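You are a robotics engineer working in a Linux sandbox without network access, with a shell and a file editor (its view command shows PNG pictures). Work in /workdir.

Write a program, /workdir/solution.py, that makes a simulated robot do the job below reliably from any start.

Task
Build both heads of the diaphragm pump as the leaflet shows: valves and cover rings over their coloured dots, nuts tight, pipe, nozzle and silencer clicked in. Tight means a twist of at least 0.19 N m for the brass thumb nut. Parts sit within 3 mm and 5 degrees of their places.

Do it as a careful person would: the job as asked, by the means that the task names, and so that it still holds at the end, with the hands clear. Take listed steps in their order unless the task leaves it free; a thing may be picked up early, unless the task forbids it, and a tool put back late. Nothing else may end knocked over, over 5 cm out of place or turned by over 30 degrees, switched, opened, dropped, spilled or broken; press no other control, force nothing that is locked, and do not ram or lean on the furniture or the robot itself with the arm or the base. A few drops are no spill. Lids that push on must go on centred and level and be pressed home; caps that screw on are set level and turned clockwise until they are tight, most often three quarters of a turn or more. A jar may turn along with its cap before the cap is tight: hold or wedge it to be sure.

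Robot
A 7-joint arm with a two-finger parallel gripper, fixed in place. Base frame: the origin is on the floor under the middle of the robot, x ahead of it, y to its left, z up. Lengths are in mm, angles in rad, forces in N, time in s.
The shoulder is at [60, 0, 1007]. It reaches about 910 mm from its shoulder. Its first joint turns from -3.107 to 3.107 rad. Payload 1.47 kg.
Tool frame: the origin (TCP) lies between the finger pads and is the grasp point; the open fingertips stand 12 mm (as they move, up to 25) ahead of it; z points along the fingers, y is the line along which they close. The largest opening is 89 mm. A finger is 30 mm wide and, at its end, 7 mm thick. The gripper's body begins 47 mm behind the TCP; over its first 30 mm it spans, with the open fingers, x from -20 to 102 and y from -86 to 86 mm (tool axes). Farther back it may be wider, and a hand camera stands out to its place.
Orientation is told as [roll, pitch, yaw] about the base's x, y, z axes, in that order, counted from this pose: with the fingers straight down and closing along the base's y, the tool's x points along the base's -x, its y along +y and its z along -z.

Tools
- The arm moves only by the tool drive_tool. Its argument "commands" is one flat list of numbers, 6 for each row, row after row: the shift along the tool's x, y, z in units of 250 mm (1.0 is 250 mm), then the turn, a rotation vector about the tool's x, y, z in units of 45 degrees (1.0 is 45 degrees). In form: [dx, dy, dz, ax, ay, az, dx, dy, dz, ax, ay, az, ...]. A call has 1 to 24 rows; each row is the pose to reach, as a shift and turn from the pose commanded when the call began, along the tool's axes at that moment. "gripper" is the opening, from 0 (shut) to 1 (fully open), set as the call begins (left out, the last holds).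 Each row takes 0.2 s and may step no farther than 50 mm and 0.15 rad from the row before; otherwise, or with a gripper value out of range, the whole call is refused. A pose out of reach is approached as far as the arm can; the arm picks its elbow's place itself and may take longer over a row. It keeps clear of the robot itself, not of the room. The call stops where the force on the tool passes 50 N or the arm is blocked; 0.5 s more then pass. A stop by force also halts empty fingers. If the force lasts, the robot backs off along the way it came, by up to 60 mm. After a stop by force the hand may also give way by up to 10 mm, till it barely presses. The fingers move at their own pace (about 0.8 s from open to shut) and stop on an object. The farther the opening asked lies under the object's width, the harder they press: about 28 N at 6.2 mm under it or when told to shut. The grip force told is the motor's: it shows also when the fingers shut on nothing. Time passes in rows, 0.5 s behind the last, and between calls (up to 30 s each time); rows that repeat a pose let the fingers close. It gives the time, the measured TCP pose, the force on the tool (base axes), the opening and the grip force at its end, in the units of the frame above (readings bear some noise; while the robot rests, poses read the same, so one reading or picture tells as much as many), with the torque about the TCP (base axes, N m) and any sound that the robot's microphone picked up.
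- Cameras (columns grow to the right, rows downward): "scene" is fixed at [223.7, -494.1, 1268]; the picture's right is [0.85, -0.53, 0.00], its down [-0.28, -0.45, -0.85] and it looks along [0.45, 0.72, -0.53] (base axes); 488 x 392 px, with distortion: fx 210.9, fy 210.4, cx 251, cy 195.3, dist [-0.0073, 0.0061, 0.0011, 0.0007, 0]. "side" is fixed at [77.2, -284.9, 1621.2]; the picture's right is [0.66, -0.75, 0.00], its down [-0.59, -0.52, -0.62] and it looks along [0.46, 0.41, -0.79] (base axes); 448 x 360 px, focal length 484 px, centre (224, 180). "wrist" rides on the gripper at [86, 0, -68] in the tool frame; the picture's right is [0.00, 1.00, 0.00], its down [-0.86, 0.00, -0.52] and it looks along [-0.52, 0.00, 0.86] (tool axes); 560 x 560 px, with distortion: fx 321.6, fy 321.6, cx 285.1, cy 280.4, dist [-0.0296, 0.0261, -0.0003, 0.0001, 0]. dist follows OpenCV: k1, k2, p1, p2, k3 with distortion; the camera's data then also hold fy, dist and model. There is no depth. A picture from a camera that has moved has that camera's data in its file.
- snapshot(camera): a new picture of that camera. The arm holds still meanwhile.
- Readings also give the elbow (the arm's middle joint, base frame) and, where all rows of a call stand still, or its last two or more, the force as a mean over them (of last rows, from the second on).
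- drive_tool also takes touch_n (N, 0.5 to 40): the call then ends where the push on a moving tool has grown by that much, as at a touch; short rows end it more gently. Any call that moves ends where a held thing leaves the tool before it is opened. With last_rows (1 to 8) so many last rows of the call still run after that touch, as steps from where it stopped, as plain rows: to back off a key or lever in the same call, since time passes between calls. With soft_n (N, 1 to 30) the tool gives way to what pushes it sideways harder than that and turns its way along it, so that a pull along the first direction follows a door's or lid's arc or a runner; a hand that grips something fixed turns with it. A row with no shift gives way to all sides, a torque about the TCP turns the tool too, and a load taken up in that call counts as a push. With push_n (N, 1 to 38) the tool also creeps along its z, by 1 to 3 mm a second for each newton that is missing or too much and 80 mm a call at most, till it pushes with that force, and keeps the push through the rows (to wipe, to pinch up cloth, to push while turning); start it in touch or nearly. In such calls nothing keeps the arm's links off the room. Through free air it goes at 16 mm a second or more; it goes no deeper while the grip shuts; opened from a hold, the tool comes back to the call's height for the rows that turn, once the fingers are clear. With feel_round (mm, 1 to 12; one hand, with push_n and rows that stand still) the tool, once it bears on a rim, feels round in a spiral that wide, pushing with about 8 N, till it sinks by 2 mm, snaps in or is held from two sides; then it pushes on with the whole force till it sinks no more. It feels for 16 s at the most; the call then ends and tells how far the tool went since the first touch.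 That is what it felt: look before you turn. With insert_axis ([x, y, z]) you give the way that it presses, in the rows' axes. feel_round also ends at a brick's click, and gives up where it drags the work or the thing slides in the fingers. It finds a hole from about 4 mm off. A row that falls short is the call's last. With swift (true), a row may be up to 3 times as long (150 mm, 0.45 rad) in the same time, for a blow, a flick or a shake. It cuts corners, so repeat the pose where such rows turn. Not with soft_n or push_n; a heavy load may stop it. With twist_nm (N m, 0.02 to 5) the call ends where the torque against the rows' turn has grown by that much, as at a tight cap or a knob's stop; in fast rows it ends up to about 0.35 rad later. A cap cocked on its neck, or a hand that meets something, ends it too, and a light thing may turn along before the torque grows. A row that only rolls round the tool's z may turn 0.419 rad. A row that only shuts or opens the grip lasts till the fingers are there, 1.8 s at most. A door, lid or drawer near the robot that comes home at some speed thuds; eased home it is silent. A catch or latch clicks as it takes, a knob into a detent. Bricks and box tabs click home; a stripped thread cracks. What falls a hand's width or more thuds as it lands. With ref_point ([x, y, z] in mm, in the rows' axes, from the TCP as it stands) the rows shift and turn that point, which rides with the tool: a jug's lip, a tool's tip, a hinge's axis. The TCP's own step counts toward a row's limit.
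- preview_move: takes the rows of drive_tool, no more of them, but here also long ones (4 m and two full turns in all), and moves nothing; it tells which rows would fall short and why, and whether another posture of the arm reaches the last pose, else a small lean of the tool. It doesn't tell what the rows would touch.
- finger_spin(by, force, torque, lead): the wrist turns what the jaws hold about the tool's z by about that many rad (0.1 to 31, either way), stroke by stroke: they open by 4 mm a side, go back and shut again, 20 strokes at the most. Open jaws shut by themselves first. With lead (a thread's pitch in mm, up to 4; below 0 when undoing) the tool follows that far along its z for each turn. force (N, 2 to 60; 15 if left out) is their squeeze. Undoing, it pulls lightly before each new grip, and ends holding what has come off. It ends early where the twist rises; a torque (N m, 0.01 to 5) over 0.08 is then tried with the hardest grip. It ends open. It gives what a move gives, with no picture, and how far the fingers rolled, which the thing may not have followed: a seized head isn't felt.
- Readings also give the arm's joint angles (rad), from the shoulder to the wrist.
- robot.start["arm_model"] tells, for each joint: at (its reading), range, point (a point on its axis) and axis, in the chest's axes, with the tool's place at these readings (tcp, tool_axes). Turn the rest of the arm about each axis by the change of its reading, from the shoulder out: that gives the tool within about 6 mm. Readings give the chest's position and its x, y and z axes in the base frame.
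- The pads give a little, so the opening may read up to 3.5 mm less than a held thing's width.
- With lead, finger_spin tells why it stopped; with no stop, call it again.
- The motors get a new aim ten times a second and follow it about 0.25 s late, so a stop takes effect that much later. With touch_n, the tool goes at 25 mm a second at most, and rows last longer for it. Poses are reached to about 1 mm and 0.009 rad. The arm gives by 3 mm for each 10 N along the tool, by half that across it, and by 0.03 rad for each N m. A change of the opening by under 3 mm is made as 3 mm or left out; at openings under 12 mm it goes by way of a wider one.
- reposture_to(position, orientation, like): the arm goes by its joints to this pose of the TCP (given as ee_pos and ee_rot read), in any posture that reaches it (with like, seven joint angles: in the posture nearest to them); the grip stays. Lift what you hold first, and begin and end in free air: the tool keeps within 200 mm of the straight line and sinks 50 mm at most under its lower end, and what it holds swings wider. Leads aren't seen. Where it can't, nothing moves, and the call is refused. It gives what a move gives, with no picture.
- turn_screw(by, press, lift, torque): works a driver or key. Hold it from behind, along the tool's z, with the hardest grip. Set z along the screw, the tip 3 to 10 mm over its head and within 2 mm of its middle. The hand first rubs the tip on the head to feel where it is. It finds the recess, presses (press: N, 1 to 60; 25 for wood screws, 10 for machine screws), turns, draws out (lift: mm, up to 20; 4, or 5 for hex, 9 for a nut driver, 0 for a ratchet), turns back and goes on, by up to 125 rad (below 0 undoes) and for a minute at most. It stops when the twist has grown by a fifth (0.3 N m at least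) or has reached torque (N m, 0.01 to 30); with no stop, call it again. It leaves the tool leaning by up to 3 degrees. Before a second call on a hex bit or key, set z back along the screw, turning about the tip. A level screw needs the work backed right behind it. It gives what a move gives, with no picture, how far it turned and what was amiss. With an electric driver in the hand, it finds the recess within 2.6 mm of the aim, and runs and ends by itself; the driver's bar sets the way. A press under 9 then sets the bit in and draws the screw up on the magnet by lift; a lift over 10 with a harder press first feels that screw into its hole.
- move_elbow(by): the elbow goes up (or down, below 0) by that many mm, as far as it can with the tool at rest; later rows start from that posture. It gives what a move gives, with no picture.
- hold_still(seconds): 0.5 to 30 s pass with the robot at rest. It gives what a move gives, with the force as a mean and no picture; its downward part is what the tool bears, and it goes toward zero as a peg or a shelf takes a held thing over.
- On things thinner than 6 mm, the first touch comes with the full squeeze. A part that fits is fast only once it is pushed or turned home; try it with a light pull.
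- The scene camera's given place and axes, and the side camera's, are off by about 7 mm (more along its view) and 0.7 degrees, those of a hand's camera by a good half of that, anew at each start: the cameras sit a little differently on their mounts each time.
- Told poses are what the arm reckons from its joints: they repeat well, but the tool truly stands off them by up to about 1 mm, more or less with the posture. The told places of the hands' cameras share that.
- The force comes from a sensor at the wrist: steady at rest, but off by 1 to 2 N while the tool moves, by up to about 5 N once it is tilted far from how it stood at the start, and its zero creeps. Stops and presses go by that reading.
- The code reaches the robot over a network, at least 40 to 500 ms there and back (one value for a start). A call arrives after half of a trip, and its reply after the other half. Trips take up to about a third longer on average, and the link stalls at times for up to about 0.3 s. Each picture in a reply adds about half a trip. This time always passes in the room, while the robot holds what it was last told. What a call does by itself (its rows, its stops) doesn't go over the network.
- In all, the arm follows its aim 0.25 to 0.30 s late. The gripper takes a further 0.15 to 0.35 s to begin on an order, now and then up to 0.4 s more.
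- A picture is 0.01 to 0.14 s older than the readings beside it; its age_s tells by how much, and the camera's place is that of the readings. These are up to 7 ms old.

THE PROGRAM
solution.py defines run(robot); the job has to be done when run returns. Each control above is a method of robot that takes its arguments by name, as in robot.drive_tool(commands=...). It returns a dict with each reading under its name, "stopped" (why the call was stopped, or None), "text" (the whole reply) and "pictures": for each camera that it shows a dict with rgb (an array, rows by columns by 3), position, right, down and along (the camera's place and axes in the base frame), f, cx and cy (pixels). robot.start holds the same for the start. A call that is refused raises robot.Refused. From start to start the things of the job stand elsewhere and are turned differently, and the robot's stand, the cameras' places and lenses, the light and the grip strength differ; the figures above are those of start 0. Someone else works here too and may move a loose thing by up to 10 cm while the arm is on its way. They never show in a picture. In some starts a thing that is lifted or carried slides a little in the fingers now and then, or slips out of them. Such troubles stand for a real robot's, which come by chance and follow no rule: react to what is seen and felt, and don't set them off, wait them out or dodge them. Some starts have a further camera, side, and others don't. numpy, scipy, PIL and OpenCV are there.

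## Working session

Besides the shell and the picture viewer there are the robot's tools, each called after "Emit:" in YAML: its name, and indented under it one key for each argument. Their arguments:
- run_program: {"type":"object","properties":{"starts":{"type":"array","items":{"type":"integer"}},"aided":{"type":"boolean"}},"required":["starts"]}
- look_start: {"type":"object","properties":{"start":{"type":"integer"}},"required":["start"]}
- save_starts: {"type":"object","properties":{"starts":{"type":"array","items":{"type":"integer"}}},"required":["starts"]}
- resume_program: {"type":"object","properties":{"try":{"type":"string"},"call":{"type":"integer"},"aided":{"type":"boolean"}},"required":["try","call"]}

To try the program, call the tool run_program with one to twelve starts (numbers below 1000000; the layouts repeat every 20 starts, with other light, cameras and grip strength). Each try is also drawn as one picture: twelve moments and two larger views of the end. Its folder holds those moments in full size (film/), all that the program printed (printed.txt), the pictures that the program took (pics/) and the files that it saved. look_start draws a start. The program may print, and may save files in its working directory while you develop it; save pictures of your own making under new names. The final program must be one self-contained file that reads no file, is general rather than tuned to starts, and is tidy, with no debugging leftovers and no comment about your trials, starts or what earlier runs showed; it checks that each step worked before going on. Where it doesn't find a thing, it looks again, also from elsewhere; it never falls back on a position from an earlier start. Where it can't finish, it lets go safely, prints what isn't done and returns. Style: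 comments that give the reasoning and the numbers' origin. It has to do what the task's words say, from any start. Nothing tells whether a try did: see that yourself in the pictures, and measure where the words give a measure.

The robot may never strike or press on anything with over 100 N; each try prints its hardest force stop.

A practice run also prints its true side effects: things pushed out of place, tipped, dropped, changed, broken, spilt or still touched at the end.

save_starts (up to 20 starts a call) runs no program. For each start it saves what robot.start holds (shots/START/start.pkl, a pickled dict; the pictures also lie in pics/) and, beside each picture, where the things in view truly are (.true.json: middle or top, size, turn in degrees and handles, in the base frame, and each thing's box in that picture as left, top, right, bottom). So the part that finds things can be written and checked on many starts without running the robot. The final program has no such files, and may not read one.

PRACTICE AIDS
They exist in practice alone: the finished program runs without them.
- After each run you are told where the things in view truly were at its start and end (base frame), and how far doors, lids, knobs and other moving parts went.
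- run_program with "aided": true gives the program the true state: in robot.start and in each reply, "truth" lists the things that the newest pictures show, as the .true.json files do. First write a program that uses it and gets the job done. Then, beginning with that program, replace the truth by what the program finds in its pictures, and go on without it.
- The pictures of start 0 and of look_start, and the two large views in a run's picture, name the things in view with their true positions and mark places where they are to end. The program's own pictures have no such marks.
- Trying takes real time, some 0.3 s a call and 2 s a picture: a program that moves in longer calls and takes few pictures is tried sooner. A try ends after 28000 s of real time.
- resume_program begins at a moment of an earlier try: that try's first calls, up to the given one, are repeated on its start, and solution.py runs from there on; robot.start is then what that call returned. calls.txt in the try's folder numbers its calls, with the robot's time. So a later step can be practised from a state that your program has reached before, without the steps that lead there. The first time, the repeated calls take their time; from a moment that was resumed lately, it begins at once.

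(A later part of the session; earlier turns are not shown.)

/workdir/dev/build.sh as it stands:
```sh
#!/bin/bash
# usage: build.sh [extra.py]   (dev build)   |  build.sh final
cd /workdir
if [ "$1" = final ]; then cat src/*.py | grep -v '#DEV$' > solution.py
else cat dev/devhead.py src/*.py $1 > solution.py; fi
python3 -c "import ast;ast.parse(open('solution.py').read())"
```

```bash
cd /workdir && head -c 29000 src/70_building.py
```

```text
# ---------------------------------------------------------------------------
# Building the pump
# ---------------------------------------------------------------------------

# Where the camera looks down from: distance from the shoulder, bearing in
# degrees and the last joint's angle. Near the robot the hand is turned
# sideways, so that the fingers don't hide the bench's front edge.
SURVEY = [(400, 62, 1.3), (310, 22, 1.3), (310, -12, -1.3), (400, -42, -1.3),
          (610, -28, 0), (610, -3, 0), (610, 22, 0), (610, 47, 0)]
SURVEY_HEIGHT = 470.0
# Views of the crankcase from all round: distance, the last joint's angle and pitch.
CALIBRATION = [(260, -1.6, 0.54), (230, -1.9, -0.1), (230, 0, 0), (240, 1.9, -0.1), (230, 1.6, 0.5)]
# Views of a fallen part from four sides and from above: the last joint's angle and pitch.
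ALL_ROUND = [(-2.3, -0.2), (-0.8, -0.2), (0.8, -0.2), (1.5, 0.5), (2.3, -0.2)]
ROOM = 18                       # mm kept from things on the way; three times what a swing may stray
NUT_TORQUE = 0.25               # N m: a third over what the task calls tight
SNAP_FORCE = 47.0               # N: push fits take up to 45, and the arm stops at 50
PATIENCE = 20                   # moves in a row that fit no part; a trouble counts as three


class Builder:
    def __init__(self, robot):
        self.robot, self.arm, self.bench = robot, Arm(robot), Bench()
        self.part, self.grip, self.held = None, None, None      # the part in the fingers, and its pose in the tool frame
        self.surveys, self.free_force = 0, np.zeros(3)

    # -- Getting about ------------------------------------------------------

    def moving_points(self, pose):
        points = arm_points(pose, self.arm.gap)
        return np.vstack([points, apply(pose @ self.held, self.part.kind.shape.skin)]) if self.part else points

    def clear_height(self, pose, things):
        """The tool's height, from this pose upward, at which the hand and its part pass clear of things.

        An empty hand keeps over the pump. A part is carried low, so that it wouldn't fall
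        far, but higher than any loose part, since those may have been moved.
        """
        floor = self.bench.z + (COVER_H + 10 if self.part else assembly_of(self.bench.fitted).top + 20)
        pose = raised(pose, max(floor - self.moving_points(pose)[:, 2].min(), 0))
        while clearance(self.moving_points(pose), things, ROOM) < ROOM:
            pose = raised(pose, 15)
        return pose[2, 3]

    def rise(self):
        arm = self.arm
        height = self.clear_height(arm.pose, self.bench.things())
        if height > arm.position[2] + 1:
            arm.go(within_reach(at_height(arm.aim, height)), 25)

    def corners_to(self, goal, level):
        """The way on the level. The hand straightens where the wrist would lock, and draws in round the leaflet."""
        def way():
            return [pose for ends in zip(corners, corners[1:]) for pose in path_between(*ends, 30)][:-1]

        corners = [at_height(pose, level) for pose in (self.arm.aim, goal)]
        if not all(wrist_is_free(posture(pose)[0]) for pose in way()):
            corners[1:1] = [within_reach(tool_pose(pose[:3, 3], tool_angles(pose)[0])) for pose in corners]
        leaflets, middle = [(LEAFLET, pose) for pose in self.bench.leaflets], len(corners) // 2
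        if any(clearance(self.moving_points(pose), leaflets, 15) < 15 for pose in way()):
            corners[middle:middle] = [drawn_in(pose, max(radius_of(pose) - 480, 0))
                                      for pose in corners[middle - 1:middle + 1]]
        return corners

    def travel(self, goal, gap=None):
        """Up, across in steps that rise before what is in the way, and gently down to goal."""
        arm, things = self.arm, self.bench.things()
        self.rise()
        if gap:
            arm.set_gap(gap)
        level = arm.position[2] if self.part else self.clear_height(at_height(arm.pose, self.bench.z), things)
        corners = self.corners_to(goal, level)
        for last, corner in zip(corners, corners[1:]):
            for pose in path_between(last, corner, 15):
                height = self.clear_height(at_height(pose, level), things)
                if height > level + 1:
                    if apart(arm.aim, last) > 5 or np.abs(arm.aim - last)[:3, :3].max() > 0.05:
                        arm.glide(within_reach(at_height(last, level)))
                    arm.go(within_reach(at_height(last, height)), 25)
                last, level = pose, max(level, height)
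            arm.glide(within_reach(at_height(corner, level)))
        arm.go(goal, 20, touch_n=LIGHT_TOUCH + 1.5)

    # -- Looking ------------------------------------------------------------

    def survey(self):
        """Maps the bench, and searches for the parts that are lost."""
        bench, views = self.bench, self.survey_views()
        correction = bench.find_case(views, self.arm.correction)
        if not bench.is_measured:
            self.calibrate(correction)
            for view in views:
                view.camera = view.told @ self.arm.correction
        bench.find_tray(views)
        if bench.first_views:
            bench.check_parts(views)
        else:
            bench.find_parts(views)
        check_map(self)  #DEV
        for part in list(bench.lost):
            for foot in bench.likely_feet(views, part)[:4]:
                if self.examine(part, foot):
                    break
                bench.searched.append(foot)

    def survey_views(self):
        """Each further survey looks from somewhat different places."""
        arm = self.arm
        nearer, turn = ((0, 0), (45, 9), (-25, -9))[self.surveys % 3]
        self.surveys += 1
        poses = []
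        for radius, degrees, wrist in SURVEY:
            angle = np.radians(degrees + turn)
            point = np.r_[SHOULDER[:2] + (radius - nearer) * np.array([np.cos(angle), np.sin(angle)]), self.bench.z]
            poses.append(aimed_at(point, SURVEY_HEIGHT, wrist, 0.54))
        self.rise()
        arm.glide(within_reach(tool_pose((*arm.position[:2], poses[0][2, 3]), tool_angles(arm.pose)[0])))
        arm.set_gap(0)
        views = []
        for pose in poses:
            arm.swing(pose)
            views.append(arm.look())
        return views

    def calibrate(self, correction):
        """Measures the wrist camera's mount and the bench's height on the crankcase."""
        arm, bench = self.arm, self.bench
        arm.set_gap(FULL_GAP)
        views = []
        for distance, wrist, pitch in CALIBRATION:
            arm.glide(aimed_at(bench.case[:3, 3] + (0, 0, 80), distance, wrist, pitch))
            views.append(arm.look())
        correction, case, share = calibrate(views, CASE, bench.case, correction, 20)
        log("calibrated", correction[:3, 3], case[:3, 3], np.degrees(yaw_of(case)), share)  #DEV
        if share < 0.6:
            raise Trouble("the camera could not be calibrated")
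        arm.correction, bench.z, bench.case = correction, case[2, 3], frame(*case[:3, 3], yaw_of(case))
        bench.is_measured = True

    def look_round(self, foot, kind):
        """Close views from all round, each as near as the hand can get over a part that may stand on end."""
        views, obstacles = [], self.bench.obstacles()
        for wrist, pitch in ALL_ROUND:
            for distance in np.arange(150 + 2 * kind.radius, 400, 25):
                pose = aimed_at(foot + (0, 0, kind.radius / 2), distance, wrist, pitch)
                points = arm_points(pose, FULL_GAP)
                if (wrist_is_free(posture(pose)[0]) and points[:, 2].min() > foot[2] + 2 * kind.radius + ROOM
                        and clearance(points, obstacles, ROOM) == ROOM):
                    self.travel(pose, FULL_GAP)
                    views.append(self.arm.look())
                    break
        return views

    def examine(self, part, foot):
        """Looks for a lost part near foot and measures how it lies. Returns whether it is there."""
        bench, kind = self.bench, part.kind
        views = self.look_round(foot, kind)
        if len(views) < 2:
            return False
        fit = locate(views, kind, foot, bench.obstacles(), bench.middles())
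        pose = settled(kind, fit.pose, bench.z)
        if kind.is_plate and not colours_suit(views, kind, pose):
            pose = pose @ frame(yaw=PI)
        is_there = fit.share > 0.6 and fit.count > 40 and colours_suit(views, kind, pose)
        log("EXAMINED", kind.name, foot, apply(pose, kind.middle), np.degrees(lean_of(pose)), fit.share, fit.count, len(views), is_there)  #DEV
        for view in views[:2]: overlay(view, [(kind.shape, pose, bench.obstacles())], f"examined{views.index(view)}")  #DEV
        if is_there:
            bench.leave(part, pose)
        return is_there

    def measure_held(self, view):
        """Returns whether the held part was seen. It may slide along the fingers, or tip about the line between the pads."""
        shape, spread = self.part.kind.shape, [0.2, 0.2, 2, 0.002, 0.02, 0.004]
        fit = max((Fit([view], shape, view.tool @ frame(z=slide) @ self.held, spread, pivot=inverse(self.held))
                   for slide in (0, 3, 6, 9)), key=lambda fit: fit.share)
        log("in hand", (inverse(view.tool) @ fit.pose - self.held)[:3, 3], fit.step[3:] * 57.3, fit.share, fit.count)  #DEV
        if fit.share < 0.5: overlay(view, [(shape, fit.pose, ())], "askew")  #DEV
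        if fit.share > 0.4:
            self.held = inverse(view.tool) @ fit.pose
        return fit.share > 0.4

    def measure_seat(self, view, seat, others):
        """The seat's pose. Blocks and covers have 0.7 mm of play on the studs, so their holes are measured too."""
        bench = self.bench
        whole = Fit([view], assembly_of(bench.fitted), bench.case, [3, 3, 0.7, 0, 0, 0.02], others,
                    reaches=(8, 5, 3, 2, 1.5))
        log("pump", whole.step * DEG, whole.share, whole.count)  #DEV
        if whole.share < 0.4:
            overlay(view, [(assembly_of(bench.fitted), whole.pose, others)], "nocase")  #DEV
            raise Trouble("the crankcase is no longer where it was seen")
        bench.case = at_height(whole.pose, bench.z)
        origins, spread = [], [0.6, 0.6, 0, 0, 0, 0.004]
        for guide in seat.guides:
            rest = assembly_of(other for other in bench.fitted if other is not guide)
            fit = Fit([view], guide.kind.shape, whole.pose @ guide.pose, spread, [(rest, whole.pose), *others],
                      reaches=(3, 2, 1.5))
            origins.append(apply(fit.pose, seat.offset - guide.offset))
            log("guide", fit.step * DEG, fit.share, fit.count)  #DEV
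        if not seat.guides:
            rest = [(other.kind.shape, whole.pose @ other.pose) for other in bench.fitted]
            whole = Fit([view], CASE, whole.pose, spread, rest + list(others), reaches=(3, 2, 1.5))
            origins.append(apply(whole.pose, seat.offset))
            log("guide", whole.step * DEG, whole.share, whole.count)  #DEV
        return frame(*np.mean(origins, axis=0), yaw_of(whole.pose))

    def measure_seated(self, part, seat):
        """Measures a part that has been left in its seat. Returns its height over it."""
        bench, shape, view = self.bench, part.kind.shape, self.arm.look()
        target = self.measure_seat(view, seat, [(shape, part.pose)])
        others = [(assembly_of(bench.fitted), target @ inverse(seat.pose))]
        fit = max((Fit([view], shape, raised(target, lift), [0.4, 0.4, 3, 0, 0, 0.005], others) for lift in (0, 4, 8)),
                  key=lambda fit: fit.share)
        height = fit.pose[2, 3] - target[2, 3]
        log("SEATED", seat.kind.name, fit.step[:2], height, fit.share, fit.count)  #DEV
        if fit.share < 0.5 or abs(height) > seat.rest + 2: overlay(view, [(shape, fit.pose, others)], "seated")  #DEV
        if fit.share < 0.4 or not -2.5 < height < seat.rest + 2.5 or not colours_suit([view], part.kind, fit.pose):
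            bench.lose(part, part.pose)
            raise Trouble(f"the {part.kind.name} does not sit right")
        part.pose = fit.pose
        return height

    # -- Taking and leaving -------------------------------------------------

    def pick(self, part, grip, pose):
        """Takes the part, whose frame is at pose, and lifts it off the bench or out of its pocket."""
        arm, hover = self.arm, grip.retreat(pose, HOVER) @ pose @ grip.tool
        self.travel(hover, grip.opening)
        try:
            pose = self.close_on(part, grip, pose)
        except Trouble:
            self.bench.lose(part, pose)
            arm.set_gap(grip.opening)
            arm.move(hover, 5, touch_n=8)
            raise
        self.bench.take(part)
        self.part, self.grip, self.held = part, grip, inverse(arm.pose) @ pose
        part.pose, part.is_fast, arm.holds = pose, False, True
        arm.go(raised(arm.aim, part.kind.below + 6), 4)

    def close_on(self, part, grip, pose):
        """Measures the part from where the hand hovers, and grips it. Returns its pose in the shut fingers."""
        arm, kind, others = self.arm, part.kind, self.bench.obstacles(part)
        pivot, turn = level_pivot(kind, pose), 0 if part.is_upright and not kind.period else 0.05
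        views = [arm.look()]
        seen = Fit(views, kind.shape, pose, [4, 4, 0, 0, 0, turn], others, pivot, (12, 7, 4, 2, 1.5))
        log("seen", kind.name, seen.step * DEG, seen.share, seen.count, "grip", np.round(tool_angles(grip.tool), 2), grip.opening)  #DEV
        if seen.share < 0.5 or not colours_suit(views, kind, seen.pose):
            overlay(views[0], [(kind.shape, seen.pose, others)], "unseen")  #DEV
            raise Trouble(f"the {kind.name} is no longer where it was seen")
        grasp = seen.pose @ grip.tool
        arm.go(grip.retreat(seen.pose, 8) @ grasp, 5, touch_n=LIGHT_TOUCH)
        # Low grips come within 2 mm of the bench, so the fingers may touch it at the very end.
        if arm.move(grasp, 4, touch_n=LIGHT_TOUCH) and np.linalg.norm(arm.position - grasp[:3, 3]) > 2:
            raise Trouble(f"the fingers met something on their way to the {kind.name}")
        # Two views from different heights tell the part's height, which one alone would mix up with its x.
        views.append(arm.look())
        seen = Fit(views, kind.shape, seen.pose, [1, 1, 0.7, 0, 0, turn], others, pivot)
        arm.set_gap(0)
        log("gripped", seen.step * DEG, seen.share, arm.gap, arm.force)  #DEV
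        if abs(arm.gap - grip.width) > 3.5:
            raise Trouble(f"the fingers missed the {kind.name}")
        # The fingers push the part along the line on which they close.
        along_fingers = inverse(seen.pose) @ frame(*apply(seen.pose, kind.middle), tool_angles(arm.pose)[0])
        closed = Fit([arm.look()], kind.shape, seen.pose, [1, 2, 0, 0, 0, turn], others, along_fingers)
        log("closed", closed.step * DEG, closed.share)  #DEV
        return closed.pose

    def let_go(self):
        """Opens just enough to draw back, and does so till the part can be seen."""
        arm, part = self.arm, self.part
        self.bench.leave(part, arm.pose @ self.held)
        self.part, arm.holds = None, False
        arm.set_gap(self.grip.release)
        arm.go(self.grip.retreat(part.pose, HOVER + 7) @ arm.aim, 10)

    def put_down(self, pose):
        """Sets the held part on the bench, by touch."""
        self.travel(raised(pose @ inverse(self.held), 15))
        self.measure_held(self.arm.look())
        self.free_force = self.arm.force
        self.arm.move(raised(pose @ inverse(self.held), -3), 1, touch_n=LIGHT_TOUCH)
        log("put down", (self.arm.pose @ self.held - pose)[:3, 3], self.arm.force)  #DEV
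        self.relax()
        self.let_go()

    def move_aside(self, part):
        """Takes a part to a free spot and turns it toward upright; or a neighbour, if that keeps the fingers off it."""
        bench = self.bench
        for part in [part] + bench.neighbours(part):
            plan = bench.plan_aside(part)
            if plan:
                break
        else:
            raise Trouble("no grip gets at the next part")
        grip, start, end = plan
        log("ASIDE", part.kind.name, start[:2, 3], end[:2, 3], np.degrees([lean_of(start), lean_of(end)]))  #DEV
        is_sure = part.is_upright and grip.is_upright and lean_of(end) < 0.01 and not part.kind.below
        self.pick(part, grip, start)
        self.put_down(end)
        part.pose = settled(part.kind, part.pose, bench.z)
        if not is_sure:
            bench.lose(part, part.pose)
            if not self.examine(part, foot_of(part.kind, part.pose)):
                raise Trouble(f"the {part.kind.name} did not stay where it was put")

    # -- Fitting ------------------------------------------------------------

    def lower_into(self, goal, seat):
        """Feeds the held part into its guide, till it rests over goal. Returns whether it has got that far."""
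        arm = self.arm

        def height():
            return arm.position[2] - goal[2, 3]

        arm.go(raised(goal, seat.entry + 3), 4, touch_n=LIGHT_TOUCH)
        self.free_force = arm.force
        arm.move(raised(goal, seat.entry - 4), 0.7, touch_n=LIGHT_TOUCH)
        log("entered", arm.position - goal[:3, 3], arm.force - self.free_force)  #DEV
        if not arm.reply["stopped"]:
            if height() > 20:
                arm.move(raised(goal, 15), 3, touch_n=8)
            arm.move(raised(goal, seat.rest - 4), 1, touch_n=6)
            log("lowered", arm.position - goal[:3, 3], arm.force - self.free_force)  #DEV
        if height() > seat.rest + 2:
            down = arm.pose[:3, :3].T @ [0, 0, -1]
            arm.drive([arm.aim] * 3, push_n=8, feel_round=3, insert_axis=down.tolist())
            log("felt", arm.position - goal[:3, 3], arm.force - self.free_force)  #DEV
        if height() > seat.rest + 2:
            self.press(16, height())
        return height() < seat.rest + 2

    def press(self, limit, travel):
        """Pushes down harder and harder, till something snaps or up to limit N or travel mm.

        The arm bows outward under load, so the aim gives way to the side force.
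        """
        arm = self.arm
        lowest, snaps = arm.position[2] - travel, arm.snaps
        for _ in range(40):
            push = arm.force - self.free_force
            if (arm.snaps > snaps or push[2] > limit - 1 or arm.position[2] < lowest
                    or arm.shift([*GIVE[:2] * push[:2], -min(1.3, GIVE[2] * (limit - push[2]))])):
                break
        log("pressed", arm.snaps > snaps, arm.position[2] - lowest - travel, arm.force - self.free_force)  #DEV
        self.relax()

    def relax(self):
        """Takes the load off the hand, so that it doesn't jump when it opens."""
        for _ in range(4):
            push = self.arm.force - self.free_force
            if np.linalg.norm(push) < 3:
                return
            self.arm.shift(0.9 * GIVE * push)

    def press_from_above(self, part):
        """Clicks in a part that the pads would slide down on: the shut fingers press on its top."""
        arm, hover, snaps = self.arm, self.arm.aim, self.arm.snaps
        arm.set_gap(0)
        for x in (0, -28, 28) if part.kind is PIPE else (0,):
            if arm.snaps == snaps:
                top = apply(part.pose, (x, 0, part.kind.shape.top))
                touching = pose_of(top, hover[:3, :3]) @ frame(z=-tip_reach(0))
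                arm.go(raised(touching, 8), 5, touch_n=LIGHT_TOUCH)
                self.free_force = arm.force
                arm.move(raised(touching, -4), 1, touch_n=LIGHT_TOUCH)
                self.press(SNAP_FORCE, 8)
                arm.go(raised(touching, 20), 10)
        arm.set_gap(part.kind.width + 26)
        arm.go(hover, 10)
        # A part that has twice borne more than any push fit takes was home already.
        part.pressings += 1
        return arm.snaps > snaps or part.pressings > 1

    def tighten(self, nut, grip):
        """Spins the nut down its 1 mm thread; about six turns take it to the cover."""
        arm, hover = self.arm, self.arm.aim
        over_stud = tool_pose(apply(nut.pose, (0, 0, grip.tool[2, 3])), tool_angles(hover)[0])
        arm.go(over_stud, 4, touch_n=LIGHT_TOUCH)
        stopped = None
        for _ in range(5 * (not SKIP_NUTS)):
            stopped = stopped or arm.note(self.robot.finger_spin(by=20, force=25, torque=NUT_TORQUE, lead=1.0))
            log("spin", arm.position, arm.position - over_stud[:3, 3], arm.reply["ft_torque"], extra(arm.reply))  #DEV
        arm.go(at_height(arm.aim, hover[2, 3]), 10)
        arm.glide(hover)
        if SKIP_NUTS: return True  #DEV
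        return "torque" in (stopped or "")

    def fit_part(self, part, plan):
        """Takes a part to its seat, and lowers it in by sight and touch."""
        arm, kind, seat = self.arm, part.kind, plan.sites[1].seat
        log("PART", kind.name, seat.offset, plan.cost, arm.reply["clock"])  #DEV
        self.pick(part, plan.grip, plan.poses[0])
        turned, snaps = inverse(plan.sites[1].pose) @ plan.poses[1], arm.snaps
        hover = raised(plan.poses[1] @ inverse(self.held), seat.entry + 20)
        self.travel(hover)
        for _ in range(3):
            # One picture shows both the part and its seat, so the camera's errors cancel.
            view = arm.look()
            if not self.measure_held(view):
                raise Trouble(f"the {kind.name} hangs askew in the fingers")
            goal = self.measure_seat(view, seat, [(kind.shape, view.tool @ self.held)]) @ turned @ inverse(self.held)
            if self.lower_into(goal, seat):
                break
            log("RETRY", arm.position[2] - goal[2, 3])  #DEV
            arm.go(at_height(arm.pose, goal[2, 3] + seat.entry + 3), 4)
            arm.go(hover, 10, touch_n=8)
        else:
            raise Trouble(f"the {kind.name} would not go in")
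        if kind in PLUGS and arm.snaps == snaps:
            # The fingertips bear on the nozzle's collar; on the others they slip at about 22 N.
            self.press(SNAP_FORCE if kind is NOZZLE else 17, arm.position[2] - goal[2, 3] + 4)
        part.is_fast = arm.snaps > snaps
        self.relax()
        self.let_go()
        self.finish(part, seat, plan.grip)

    def finish(self, part, seat, grip):
        """With the hand hovering over a part in its seat: makes it fast if need be, and checks that it is home."""
        height = self.measure_seated(part, seat)
        if seat.rest and not part.is_fast:
            part.is_fast = self.tighten(part, grip) if part.kind is NUT else self.press_from_above(part)
            height = self.measure_seated(part, seat)
        if part.kind is NUT and SKIP_NUTS: height = 0  #DEV
        if height > 2.5 or seat.rest and not part.is_fast:
            part.is_fast = False
            raise Trouble(f"the {part.kind.name} is not home")
        self.bench.take(part)
        self.bench.fitted.append(seat)

    # -- The whole job ------------------------------------------------------

    def do_next(self):
        """One move: finishes a part that is in its seat already, makes room, or fits the next part."""
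        bench = self.bench
        for part in bench.loose:
            seat = bench.seat_under(part)
            plan = Plan([bench.seat_site(seat, part)]) if seat else None
            if plan and plan.grip:
                log("RIGHT THERE", part.kind.name)  #DEV
                pose = at_height(plan.poses[0], part.pose[2, 3])
                self.travel(plan.grip.retreat(pose, HOVER + 7) @ pose @ plan.grip.tool, plan.grip.opening)
                return self.finish(part, seat, plan.grip)
        part, plan = None if bench.fitted else bench.crowded_part(), None
        if part is None:
            part, plan = bench.choose()
        return self.fit_part(part, plan) if plan else self.move_aside(part)

    def free_the_hand(self):
        """After a trouble: a part that is still held is put on a free spot. Either way it has to be looked for."""
        arm, bench, part = self.arm, self.bench, self.part
        if not part:
            return
        arm.holds = False
        arm.note(self.robot.hold_still(seconds=1.5), arm.aim)
        if arm.gap > EMPTY_GAP:
            arm.holds = True
            place = bench.place_for(part, self.grip, resting(part.kind, pose_of((0, 0, 0), part.pose[:3, :3])))
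            self.put_down(part.pose if place is None else place)
            bench.lose(part, part.pose)
        else:
            self.part = None
            bench.lose(part, arm.pose @ self.held)

    def leave_off(self):
        """Sets down whatever is still held, and takes the hand well clear."""
        arm = self.arm
        if arm.holds:
            arm.move(at_height(arm.pose, self.bench.z), 5, touch_n=LIGHT_TOUCH)
            self.let_go()
        self.part = None
        self.rise()
        arm.go(within_reach(raised(arm.aim, 80)))

    def build(self):
        bench, setbacks, is_mapped = self.bench, 0, False
        while bench.open_seats() and setbacks < PATIENCE:
            done = len(bench.fitted)
            try:
                if not is_mapped:
                    self.free_the_hand()
                    self.survey()
                    is_mapped = True
                self.do_next()
                setbacks = 0 if len(bench.fitted) > done else setbacks + 1
            except (Trouble, self.robot.Refused) as trouble:
                print(f"Trouble: {trouble}. Looking again.")
                log("TROUBLE", trouble)  #DEV
                dev_trouble(self)  #DEV
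                setbacks, is_mapped = setbacks + 3, False
        try:
            self.leave_off()
        except (Trouble, self.robot.Refused) as trouble:
            print(f"The hand may not be clear: {trouble}.")
        for seat in (seat for step in bench.steps for seat in step if seat not in bench.fitted):
            print(f"Not done: the {seat.kind.name} at ({seat.offset[0]:.0f}, {seat.offset[1]:.0f}) on the crankcase.")


def run(robot):
    robot = Recorder(robot)  #DEV
    Builder(robot).build()
```

```bash
cd /workdir && dev/build.sh && cat dev/sum.py && cat dev/x_lay.py && ls runs | tail -8
```

```text
import sys,re,glob
# compact per-part summary of a run's log
for run in sys.argv[1:]:
  for d in sorted(glob.glob('/workdir/runs/'+run)):
    print('==',d.split('/')[-1]); line=''
    for l in open(d+'/log.txt'):
        m=re.match(r'\[(\d+)\]\s+(.*)',l.rstrip())
        if not m: continue
        n,t=m[1],re.sub(r'\s+',' ',m[2]).replace('[ ','[').replace(' ]',']')
        v=[float(x) for x in re.findall(r'-?\d+\.?\d*(?:e-?\d+)?',t)]
        if t.startswith(('PART','ASIDE','RIGHT')): print(line); line=f'[{n}] '+t.split('[')[0].replace('PART ','')[:18]
        elif t.startswith('seen'): line+=f' s{v[6]:.1f}'
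        elif t.startswith('gripped'): line+=f' z{v[2]:+.1f}'
        elif t.startswith('in hand'): line+=f' h({v[0]:.1f},{v[2]:.1f},{v[4]:.1f}°,{v[6]:.1f})'
        elif t.startswith('entered'): line+=f' e({v[0]:.1f},{v[1]:.1f},{v[2]:.1f})'
        elif t.startswith('lowered'): line+=f' l{v[2]:.1f}'
        elif t.startswith('felt'): line+=f' FELT({v[0]:.1f},{v[1]:.1f},{v[2]:.1f})'
        elif t.startswith('pressed'): line+=f' p{"SNAP" if "True" in t else ""}({v[0]:.1f},{v[3]:.0f}N)'
        elif t.startswith('spin'): line+=f' spin{v[2]:.0f}'+('T' if 'torque' in t else '')
        elif t.startswith('RETRY'): line+=' RETRY'
        elif t.startswith('SEATED'): line+=f' ={v[2]:.1f}/{v[3]:.1f}'
        elif t.startswith(('TROUBLE','NOTE')): line+=f'\n   [{n}] '+t[:110]
    print(line)

NAMES={DIAPHRAGM:'diaphragm',BLOCK:'block',GREEN_VALVE:'green check',RED_VALVE:'red check',BLUE_COVER:'blue head',SILVER_COVER:'silver head',NUT:'nut',PIPE:'pipe',NOZZLE:'nozzle',SILENCER:'silencer'}
JOBS={(574,88):[GREEN_VALVE,NUT],(560,13):[NOZZLE,SILENCER],(436,60):[PIPE,DIAPHRAGM],(603,-78):[BLUE_COVER,BLOCK]}
def run(robot):
    robot=Recorder(robot); b=Builder(robot); arm,bench=b.arm,b.bench
    b.survey()
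    mid=apply(bench.case,(0,50,0))[:2]
    kinds=JOBS[min(JOBS,key=lambda k:np.linalg.norm(mid-k))]
    def tell(part):
        c=apply(part.pose,part.kind.middle)
        tt=[u for u in _LAST[0].get('truth',[]) if NAMES[part.kind] in u['name']]
        if tt:
            t=min(tt,key=lambda u:np.linalg.norm(np.array(u['centre'])-c)); log('TRUTH',part.kind.name,np.array(t['centre'])-c,t.get('tilt'),np.degrees(lean_of(part.pose)))
    for kind in kinds:
        part=min((p for p in bench.loose if p.kind is kind),key=lambda p:Plan([bench.site_of(p)]).cost)
        try:
            for rest in range(1,len(kind.rests)):
                t0=_time.time()
                source=bench.site_of(part)
                grip,pose=best_way(ways_to_rest(kind)[rest],source) or (None,None)
                if not grip and rest==1:
                    b.move_aside(part); source=bench.site_of(part)
                    grip,pose=best_way(ways_to_rest(kind)[rest],source) or (None,None)
                if not grip: log('NOTE no way to lay',kind.name,rest); break
                end=bench.place_for(part,grip,pose,rest)
                if end is None: log('NOTE no place',kind.name,rest); break
                start=source.rate(grip)[1]
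                log('LAY',kind.name,rest,grip.width,[np.degrees(tool_angles(q@grip.tool)).round() for q in (start,end)],_time.time()-t0)
                b.pick(part,grip,start); b.put_down(end)
                bench.lose(part,settled(kind,part.pose,bench.z))
                if not b.examine(part,foot_of(kind,part.pose)): raise Trouble('not there')
                tell(part)
            for _ in range(4):
                if part.is_upright: break
                b.move_aside(part); tell(part)
        except (Trouble,robot.Refused) as e:
            log('TROUBLE',e); dev_trouble(b)
            try: b.free_the_hand(); b.survey()
            except (Trouble,robot.Refused) as e: log('TROUBLE',e)
    b.leave_off()
018_start102
018_start105
018_start107
018_start111
019_start100
019_start103
019_start108
019_start119
```

Emit:
run_program:
  starts: [120,123,128,132]

```text
start 120: the program ran to its end; ended at 1156 s after 835 calls; force stops 0; side effects: none; picture: runs/020_start120/film.png
truly, at the start (base frame, mm): pump crankcase middle [574.0, 88.0, 784.0], turned -117.0 degrees; black diaphragm middle [592.0, 447.0, 736.0], turned -79.0 degrees; cream valve block middle [450.0, -75.0, 732.0], turned -90.0 degrees; green check valve middle [694.0, 314.0, 730.0], turned -173.0 degrees; red check valve middle [681.0, 260.0, 730.0], turned 150.0 degrees; blue head cover middle [630.0, -175.0, 734.0], turned -85.0 degrees; black diaphragm middle [603.0, 384.0, 736.0], turned -79.0 degrees; cream valve block middle [491.0, -172.0, 732.0], turned -17.0 degrees; green check valve middle [386.0, 187.0, 730.0], turned 161.0 degrees; red check valve middle [470.0, 352.0, 730.0], turned 2.0 degrees; silver head cover middle [580.0, -75.0, 734.0], turned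 -90.0 degrees; brass thumb nut middle [379.0, 10.0, 727.0], turned -87.0 degrees; brass thumb nut middle [495.0, 534.0, 727.0], turned 54.0 degrees; brass thumb nut middle [468.0, 289.0, 727.0], turned 30.0 degrees; brass thumb nut middle [745.0, 449.0, 727.0], turned 21.0 degrees; copper bridge pipe middle [553.0, 355.0, 751.0], turned -79.0 degrees
truly, at the end (base frame, mm): pump crankcase middle [574.0, 88.0, 784.0], turned -117.0 degrees; black diaphragm middle [554.0, 159.0, 785.0], turned -134.0 degrees; cream valve block middle [504.0, 61.0, 798.0], turned -118.0 degrees; green check valve middle [510.0, 74.0, 811.0], turned -153.0 degrees; red check valve middle [498.0, 49.0, 811.0], turned 96.0 degrees; blue head cover middle [553.0, 159.0, 824.0], turned -117.0 degrees; black diaphragm middle [504.0, 61.0, 785.0], turned -100.0 degrees; cream valve block middle [554.0, 159.0, 798.0], turned 64.0 degrees; green check valve middle [560.0, 172.0, 811.0], turned 102.0 degrees; red check valve middle [547.0, 147.0, 811.0], turned 18.0 degrees; silver head cover middle [504.0, 61.0, 824.0], turned -117.0 degrees; brass thumb nut middle [536.0, 45.0, 851.0], turned -130.0 degrees; brass thumb nut middle [585.0, 143.0, 851.0], turned 29.0 degrees; brass thumb nut middle [522.0, 175.0, 851.0], turned 18.0 degrees; brass thumb nut middle [473.0, 77.0, 851.0], turned 33.0 degrees; copper bridge pipe middle [528.0, 110.0, 852.0], turned -117.0 degrees

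start 123: the program ran to its end; ended at 1868 s after 1252 calls; force stops 0; side effects: none; picture: runs/020_start123/film.png
truly, at the start (base frame, mm): pump crankcase middle [560.0, 13.0, 784.0], turned -90.0 degrees; black diaphragm middle [561.0, 365.0, 736.0], turned -90.0 degrees; cream valve block middle [394.0, 68.0, 732.0], turned 152.0 degrees; green check valve middle [391.0, 228.0, 730.0], turned -106.0 degrees; red check valve middle [433.0, 249.0, 730.0], turned -25.0 degrees; blue head cover middle [470.0, -244.0, 734.0], turned -95.0 degrees; black diaphragm middle [560.0, 301.0, 736.0], turned -90.0 degrees; cream valve block middle [418.0, -133.0, 732.0], turned -72.0 degrees; green check valve middle [640.0, 206.0, 730.0], turned -163.0 degrees; red check valve middle [744.0, 346.0, 730.0], turned 86.0 degrees; silver head cover middle [549.0, -149.0, 734.0], turned -78.0 degrees; brass thumb nut middle [453.0, 158.0, 727.0], turned -122.0 degrees; brass thumb nut middle [541.0, 442.0, 727.0], turned 24.0 degrees; brass thumb nut middle [339.0, 389.0, 727.0], turned -138.0 degrees; brass thumb nut middle [541.0, 166.0, 727.0], turned -79.0 degrees; copper bridge pipe middle [505.0, 282.0, 751.0], turned -90.0 degrees
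truly, at the end (base frame, mm): pump crankcase middle [560.0, 13.0, 784.0], turned -90.0 degrees; black diaphragm middle [509.0, -42.0, 785.0], turned -135.0 degrees; cream valve block middle [509.0, -42.0, 798.0], turned 90.0 degrees; green check valve middle [510.0, 82.0, 811.0], turned -133.0 degrees; red check valve middle [510.0, 55.0, 811.0], turned 35.0 degrees; blue head cover middle [509.0, 68.0, 824.0], turned -90.0 degrees; black diaphragm middle [510.0, 68.0, 785.0], turned -76.0 degrees; cream valve block middle [510.0, 69.0, 798.0], turned -91.0 degrees; green check valve middle [509.0, -28.0, 811.0], turned -169.0 degrees; red check valve middle [509.0, -56.0, 811.0], turned -34.0 degrees; silver head cover middle [509.0, -42.0, 824.0], turned -91.0 degrees; brass thumb nut middle [545.0, -42.0, 851.0], turned 134.0 degrees; brass thumb nut middle [546.0, 68.0, 851.0], turned -1.0 degrees; brass thumb nut middle [474.0, -41.0, 851.0], turned 162.0 degrees; brass thumb nut middle [475.0, 69.0, 851.0], turned 173.0 degrees; copper bridge pipe middle [509.0, 13.0, 852.0], turned -90.0 degrees
Trouble: the silver cover is no longer where it was seen. Looking again.
Trouble: the part slipped out of the fingers. Looking again.
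Trouble: the part slipped out of the fingers. Looking again.

start 128: the program ran to its end; ended at 873 s after 572 calls; force stops 0; side effects: none; picture: runs/020_start128/film.png
truly, at the start (base frame, mm): pump crankcase middle [436.0, 60.0, 784.0], turned -4.0 degrees; black diaphragm middle [501.0, 397.0, 736.0], turned -87.0 degrees; cream valve block middle [355.0, -92.0, 732.0], turned 89.0 degrees; green check valve middle [334.0, 195.0, 730.0], turned -33.0 degrees; red check valve middle [379.0, 277.0, 730.0], turned 180.0 degrees; blue head cover middle [638.0, -221.0, 734.0], turned -80.0 degrees; black diaphragm middle [505.0, 333.0, 736.0], turned -87.0 degrees; cream valve block middle [401.0, -221.0, 732.0], turned -5.0 degrees; green check valve middle [596.0, 209.0, 730.0], turned -122.0 degrees; red check valve middle [629.0, 109.0, 730.0], turned -170.0 degrees; silver head cover middle [493.0, -104.0, 734.0], turned -117.0 degrees; brass thumb nut middle [350.0, 237.0, 727.0], turned 118.0 degrees; brass thumb nut middle [514.0, 200.0, 727.0], turned -58.0 degrees; brass thumb nut middle [378.0, 334.0, 727.0], turned 61.0 degrees; brass thumb nut middle [366.0, 393.0, 727.0], turned -28.0 degrees; copper bridge pipe middle [451.0, 311.0, 751.0], turned -87.0 degrees
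truly, at the end (base frame, mm): pump crankcase middle [436.0, 60.0, 784.0], turned -4.0 degrees; black diaphragm middle [488.0, 6.0, 785.0], turned -49.0 degrees; cream valve block middle [359.0, -60.0, 732.0], turned 83.0 degrees; green check valve middle [334.0, 195.0, 730.0], turned -33.0 degrees; red check valve middle [379.0, 277.0, 730.0], turned 180.0 degrees; blue head cover middle [638.0, -221.0, 734.0], turned -80.0 degrees; black diaphragm middle [378.0, 14.0, 785.0], turned -19.0 degrees; cream valve block middle [377.0, 14.0, 798.0], turned 176.0 degrees; green check valve middle [596.0, 209.0, 730.0], turned -122.0 degrees; red check valve middle [629.0, 109.0, 730.0], turned -170.0 degrees; silver head cover middle [493.0, -104.0, 734.0], turned -117.0 degrees; brass thumb nut middle [350.0, 237.0, 727.0], turned 118.0 degrees; brass thumb nut middle [514.0, 200.0, 727.0], turned -58.0 degrees; brass thumb nut middle [378.0, 334.0, 727.0], turned 61.0 degrees; brass thumb nut middle [366.0, 393.0, 727.0], turned -28.0 degrees; copper bridge pipe middle [451.0, 311.0, 751.0], turned -87.0 degrees
Trouble: the fingers missed the valve block. Looking again.
Trouble: it found no way there; nothing moved. Looking again.
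Trouble: it found no way there; nothing moved. Looking again.
Trouble: it found no way there; nothing moved. Looking again.
Trouble: it found no way there; nothing moved. Looking again.
Trouble: it found no way there; nothing moved. Looking again.
Trouble: it found no way there; nothing moved. Looking again.
Not done: the valve block at (55, 0) on the crankcase.
Not done: the green valve at (-69, 0) on the crankcase.
Not done: the red valve at (-41, 0) on the crankcase.
Not done: the green valve at (41, 0) on the crankcase.
Not done: the red valve at (69, 0) on the crankcase.
Not done: the blue cover at (-55, 0) on the crankcase.
Not done: the silver cover at (55, 0) on the crankcase.
Not done: the thumb nut at (-55, -36) on the crankcase.
Not done: the thumb nut at (-55, 36) on the crankcase.
Not done: the thumb nut at (55, -36) on the crankcase.
Not done: the thumb nut at (55, 36) on the crankcase.
Not done: the pipe at (0, 0) on the crankcase.
Not done: the nozzle at (-69, 0) on the crankcase.
Not done: the silencer at (69, 0) on the crankcase.

start 132: the program ran to its end; ended at 1663 s after 1048 calls; force stops 0; side effects: none; picture: runs/020_start132/film.png
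truly, at the start (base frame, mm): pump crankcase middle [580.0, 37.0, 784.0], turned 78.0 degrees; black diaphragm middle [661.0, 318.0, 736.0], turned -108.0 degrees; cream valve block middle [401.0, -135.0, 732.0], turned 129.0 degrees; green check valve middle [540.0, 430.0, 730.0], turned 128.0 degrees; red check valve middle [497.0, 231.0, 730.0], turned -128.0 degrees; blue head cover middle [623.0, -214.0, 734.0], turned -102.0 degrees; black diaphragm middle [641.0, 257.0, 736.0], turned -108.0 degrees; cream valve block middle [446.0, -241.0, 732.0], turned -69.0 degrees; green check valve middle [704.0, 411.0, 730.0], turned -156.0 degrees; red check valve middle [415.0, 256.0, 730.0], turned -170.0 degrees; silver head cover middle [545.0, -130.0, 734.0], turned -90.0 degrees; brass thumb nut middle [802.0, 308.0, 727.0], turned -3.0 degrees; brass thumb nut middle [496.0, 428.0, 727.0], turned 86.0 degrees; brass thumb nut middle [450.0, 213.0, 727.0], turned 109.0 degrees; brass thumb nut middle [398.0, 306.0, 727.0], turned -163.0 degrees; copper bridge pipe middle [583.0, 255.0, 751.0], turned -108.0 degrees
truly, at the end (base frame, mm): pump crankcase middle [580.0, 37.0, 784.0], turned 78.0 degrees; black diaphragm middle [617.0, -27.0, 785.0], turned -118.0 degrees; cream valve block middle [617.0, -27.0, 798.0], turned 78.0 degrees; green check valve middle [637.0, 67.0, 811.0], turned -168.0 degrees; red check valve middle [620.0, -14.0, 811.0], turned -169.0 degrees; blue head cover middle [616.0, -27.0, 824.0], turned 78.0 degrees; black diaphragm middle [640.0, 80.0, 785.0], turned -87.0 degrees; cream valve block middle [640.0, 81.0, 798.0], turned -102.0 degrees; green check valve middle [614.0, -41.0, 811.0], turned -150.0 degrees; red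 check valve middle [643.0, 94.0, 811.0], turned 89.0 degrees; silver head cover middle [639.0, 80.0, 824.0], turned 78.0 degrees; brass thumb nut middle [652.0, -35.0, 851.0], turned 77.0 degrees; brass thumb nut middle [605.0, 88.0, 851.0], turned 46.0 degrees; brass thumb nut middle [675.0, 73.0, 851.0], turned 81.0 degrees; brass thumb nut middle [582.0, -20.0, 851.0], turned 165.0 degrees; copper bridge pipe middle [628.0, 26.0, 852.0], turned -102.0 degrees
Trouble: the part slipped out of the fingers. Looking again.
```

```bash
cd /workdir && python3 dev/sum.py '020_*'
```

```text
== 020_start120

[53] diaphragm  s0.9 z+0.8 h(-0.6,0.6,-0.9°,0.7) e(-0.5,0.0,9.2) l8.3 FELT(-0.9,0.1,-1.0) =0.2/0.9
[96] diaphragm  s0.9 z+0.8 h(-0.6,1.6,-1.0°,0.7) e(-0.2,-0.7,9.6) FELT(-0.7,-0.6,-0.5) =0.6/0.9
[135] valve block  s0.9 z+0.1 h(-0.4,5.8,-0.8°,0.8) e(-0.3,0.1,59.2) FELT(-0.7,-0.8,-0.8) =-0.2/0.8
[169] valve block  s0.9 z+0.3 h(-0.4,0.2,-0.6°,0.7) e(-0.2,0.1,58.1) l1.1 =-0.1/0.9
[204] red valve  s0.9 z+0.6 h(-0.6,0.5,-0.8°,0.9) e(-0.4,0.5,7.3) FELT(-1.8,0.2,-0.4) =1.4/0.9
[242] green valve  s0.8 z+0.5 h(-0.8,0.6,-0.9°,0.9) e(-0.5,0.6,7.9) FELT(-1.1,-0.1,0.4) =1.1/0.9
[279] red valve  s0.9 z+0.1 h(-0.3,0.2,-0.4°,0.8) e(0.5,-0.4,7.8) FELT(-0.1,-2.0,-0.3) =0.5/0.8
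[316] green valve  s0.9 z+1.2 h(-0.8,0.6,-1.0°,0.8) e(0.4,-0.3,7.4) FELT(-0.2,-0.3,0.2) =-0.0/0.7
[352] silver cover  s0.9 z+0.7 h(0.2,-0.1,0.4°,0.8) e(-0.0,-0.6,33.8) l-0.4 =-0.7/0.9
[388] blue cover  s0.9 z+0.8 h(-0.0,0.1,0.2°,0.8) e(0.1,0.2,33.9) l0.2 =0.4/0.9
[427] thumb nut  s0.7 z-0.1 h(-0.5,0.2,-0.7°,0.8) e(-0.2,0.2,8.1) FELT(1.0,-0.4,4.5) =5.7/0.9 =5.8/0.9
[467] thumb nut  s0.8 z+0.6 h(-0.4,0.2,-0.6°,0.8) e(-0.3,-0.0,8.7) FELT(-1.1,-0.6,5.6) =6.5/0.9 =6.7/0.9
[512] thumb nut  s0.8 z+0.6 h(-0.1,0.1,-0.0°,0.8) e(0.1,-0.3,6.7) =6.4/1.0 =6.4/1.0
[555] ASIDE thumb nut  s0.8 z-0.2 h(-1.2,0.4,-2.2°,0.7)
[598] thumb nut  s0.8 z-0.1 h(-0.1,-0.0,-0.1°,0.8) e(-0.3,-0.1,8.2) FELT(-0.3,-0.6,4.3) =6.1/0.9 =6.3/0.9
[641] pipe  s0.8 z-0.8 h(0.8,1.4,0.9°,0.7) e(0.2,-0.6,9.4) l-0.6 p(-1.8,17N) =0.9/0.8 pSNAP(-1.8,19N) =-0.3/0.7
[712] nozzle  s0.9 z+0.7 h(0.3,-0.0,0.5°,0.9) e(0.7,-0.1,10.1) l6.2 pSNAP(-5.7,9N) =0.0/0.9
[758] silencer  s0.9 z-0.2 h(0.1,0.1,0.2°,0.7) e(-0.1,-0.1,10.8) FELT(-0.6,-0.2,0.6) p(-0.4,18N) =0.1/0.7 pSNAP(-1.1,16N) =-1.8/0.7
== 020_start123

[53] ASIDE silver cover s0.0
   [63] TROUBLE the silver cover is no longer where it was seen
[130] diaphragm  s0.9 z+0.5 h(-0.4,0.3,-0.8°,0.8) e(0.1,0.0,8.2) l0.0 =0.2/0.8
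[169] diaphragm  s0.9 z+0.3 h(-0.6,0.5,-1.0°,0.8) e(-0.2,0.1,8.2) l0.1 =0.5/0.9
[210] valve block  s0.9 z+0.2 h(-0.4,0.3,-0.6°,0.7) e(-0.2,-0.2,58.1) l-0.2 =-0.4/0.9
[242] valve block  s0.9 z+0.1
   [259] TROUBLE the part slipped out of the fingers
[326] valve block  s0.8 z+0.5 h(-0.5,6.7,-0.9°,0.7) e(-0.7,0.1,57.0) l0.4 =0.3/0.9
[364] green valve  s0.9 z+0.5 h(-1.1,0.8,-1.5°,0.9) e(-0.9,0.3,6.6) FELT(-3.8,-0.0,-0.1) =2.0/0.7
[401] green valve  s0.8 z-0.1 h(-1.0,0.6,-1.3°,0.9) e(0.5,0.4,8.2) FELT(-2.7,0.4,-0.7) =2.1/0.8
[437] red valve  s0.9 z+0.1 h(-0.2,-0.1,-0.2°,0.8) e(0.2,-0.4,7.8) FELT(-0.3,0.0,0.7) =-0.1/0.8
[474] ASIDE red valve  s0.7 z+0.6 h(0.2,-0.2,0.4°,0.7)
[505] red valve  s0.9 z+0.4 h(-1.0,0.7,-1.3°,0.8) e(0.4,-0.1,7.4) FELT(-0.4,1.8,-1.4) =0.3/0.7
[544] silver cover  s0.8 z+0.4 h(-0.0,-0.0,-0.2°,0.8) e(0.4,-0.3,33.7) l-1.1 =-1.8/0.8
[584] blue cover  s0.9 z+0.5 h(-0.2,3.6,-0.1°,0.8) e(0.2,0.0,33.6) l0.0 =0.0/1.0
[622] thumb nut  s0.8 z+0.0 h(-0.7,0.3,-1.1°,0.8) e(0.1,-0.2,9.2) FELT(-1.3,-0.4,5.5) =6.2/0.8 =5.8/0.8
[661] thumb nut  s0.7 z-0.1
   [676] TROUBLE the part slipped out of the fingers
[746] ASIDE thumb nut  s0.7 z-1.1 h(-0.1,-0.3,-0.2°,0.7)
[831] ASIDE thumb nut  s0.9 z+0.6 h(-0.0,-0.3,-0.1°,0.8)
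[909] thumb nut  s0.8 z+0.3 h(-0.5,0.1,-0.8°,0.8) e(-0.0,-0.0,7.6) FELT(-1.2,-0.6,5.0) =6.0/0.9 =5.7/0.9
[953] thumb nut  s0.8 z+0.7 h(-0.5,-0.2,-0.9°,0.8) e(-0.0,-0.1,6.1) =5.2/0.9 =5.2/0.9
[998] thumb nut  s0.8 z-0.0 h(-0.4,0.1,-0.7°,0.8) e(-0.1,0.1,8.2) FELT(0.7,0.3,5.0) =5.8/0.9 =5.7/1.0
[1043] pipe  s0.8 z-1.2 h(0.5,4.3,0.5°,0.7) e(-0.3,-0.5,8.1) l-0.7 p(-1.6,17N) =0.7/0.9 pSNAP(-2.0,33N) =-0.5/0.8
[1120] nozzle  s0.9 z+0.3 h(0.5,0.0,0.8°,0.8) e(0.2,0.5,10.5) l10.0 FELT(-0.1,2.7,5.4) pSNAP(-5.6,20N) =-1.3/0.8
[1175] silencer  s0.9 z-0.4 h(-0.1,0.2,-0.1°,0.6) e(0.3,0.6,8.7) l0.1 p(-0.2,16N) =0.8/0.7 pSNAP(-1.7,22N) =-0.3/0.8
== 020_start128

[53] diaphragm  s0.9 z+0.4 h(-0.6,0.3,-1.1°,0.7) e(-0.2,-0.2,8.3) l0.1 =0.2/0.9
[96] diaphragm  s0.9 z+0.4 h(-0.7,0.3,-1.4°,0.7) e(0.1,0.4,7.6) l0.4 =0.3/0.9
[138] valve block  s0.9 z+0.1 h(-0.3,0.2,-0.1°,0.9) e(0.1,-0.2,57.6) l0.3 =-0.0/1.0
[183] ASIDE valve block  s0.9 z+0.0
   [197] TROUBLE the fingers missed the valve block
   [259] TROUBLE it found no way there; nothing moved
   [320] TROUBLE it found no way there; nothing moved
   [381] TROUBLE it found no way there; nothing moved
   [442] TROUBLE it found no way there; nothing moved
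   [503] TROUBLE it found no way there; nothing moved
   [564] TROUBLE it found no way there; nothing moved
== 020_start132

[54] diaphragm  s0.8 z+0.5 h(-0.6,0.2,-1.1°,0.7) e(-0.1,-0.4,7.8) l-0.2 =0.6/0.9
[92] diaphragm  s0.9 z+0.7 h(-0.1,0.0,-0.3°,0.7) e(0.4,-0.1,7.8) l0.2 =0.4/0.8
[130] valve block  s0.8 z+0.3 h(-0.3,0.1,-0.7°,0.7) e(-0.1,-0.1,57.9) l1.0 =-0.5/0.8
[169] valve block  s0.8 z+0.6 h(-0.5,7.3,-0.7°,0.6) e(0.1,-0.2,58.2) l0.4 =-0.1/0.8
[208] red valve  s0.9 z-0.3 h(-1.3,0.8,-1.8°,0.9) e(0.7,-0.4,8.1) l8.1 FELT(-1.9,1.2,-0.7) =1.4/0.8
[248] red valve  s0.7 z-0.2 h(-1.1,0.8,-1.4°,0.9) e(0.7,-0.1,8.4) FELT(-3.1,-0.1,-1.0) =1.1/0.8
[287] green valve  s0.8 z-0.1 h(-0.8,0.4,-1.1°,0.7) e(0.4,-0.5,7.2) l6.9 FELT(0.3,-0.2,-0.3) =-0.0/0.6
[331] ASIDE green valve  s0.7 z-0.2 h(-0.5,1.1,-0.8°,0.7)
[360] green valve  s0.8 z-0.0 h(-0.8,0.5,-1.1°,0.7) e(0.4,-0.7,7.3) l6.9 FELT(0.0,-1.3,-0.5) =-0.0/0.5
[398] silver cover  s0.7 z+0.3 h(-0.1,0.0,-0.5°,0.6) e(0.0,0.3,33.8) l0.1 =-0.7/0.8
[434] ASIDE blue cover  s0.8 z+0.4
   [453] TROUBLE the part slipped out of the fingers
[521] blue cover  s0.8 z+0.7 h(-0.5,0.1,0.1°,0.8) e(0.2,-0.1,33.2) l-0.0 =-0.7/0.9
[564] thumb nut  s0.8 z+0.8 h(-0.4,0.2,-0.5°,0.5) e(-0.0,-0.6,5.9) l5.9 =5.8/0.7 =5.9/0.7
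[606] thumb nut  s0.7 z+0.5 h(-0.7,0.3,-1.2°,0.8) e(-0.6,-0.3,8.5) FELT(-0.5,-0.1,4.3) =5.6/0.8 =5.1/0.9
[652] thumb nut  s0.7 z+0.6 h(-0.6,0.4,-1.1°,0.8) e(-0.2,0.3,7.5) FELT(-0.8,-0.5,5.0) =5.5/0.9 =5.5/0.8
[698] ASIDE thumb nut  s0.9 z-0.7 h(0.5,-0.4,0.8°,0.9)
[787] thumb nut  s0.7 z+0.5 h(-0.7,0.1,-1.1°,0.8) e(-0.3,0.1,8.3) FELT(-0.2,0.1,4.7) =6.0/0.9 =6.0/0.9
[830] pipe  s0.7 z-1.0 h(0.8,0.0,0.9°,0.6) e(0.7,-0.0,9.4) l0.3 p(-1.3,17N) =1.5/0.7 pSNAP(-1.6,28N) =0.6/0.7
[910] nozzle  s0.8 z-0.0 h(0.2,-1.1,0.3°,0.6) e(0.4,-0.5,10.8) l10.6 FELT(-0.6,-0.8,9.3) p(-3.6,16N) pSNAP(-6.2,25N) =-2.2/0.7
[986] silencer  s0.7 z-0.5 h(-0.1,-0.0,-0.2°,0.6) e(0.3,0.4,10.9) l10.4 FELT(-0.8,-1.3,1.1) pSNAP(-1.6,16N) =-1.5/0.6
```

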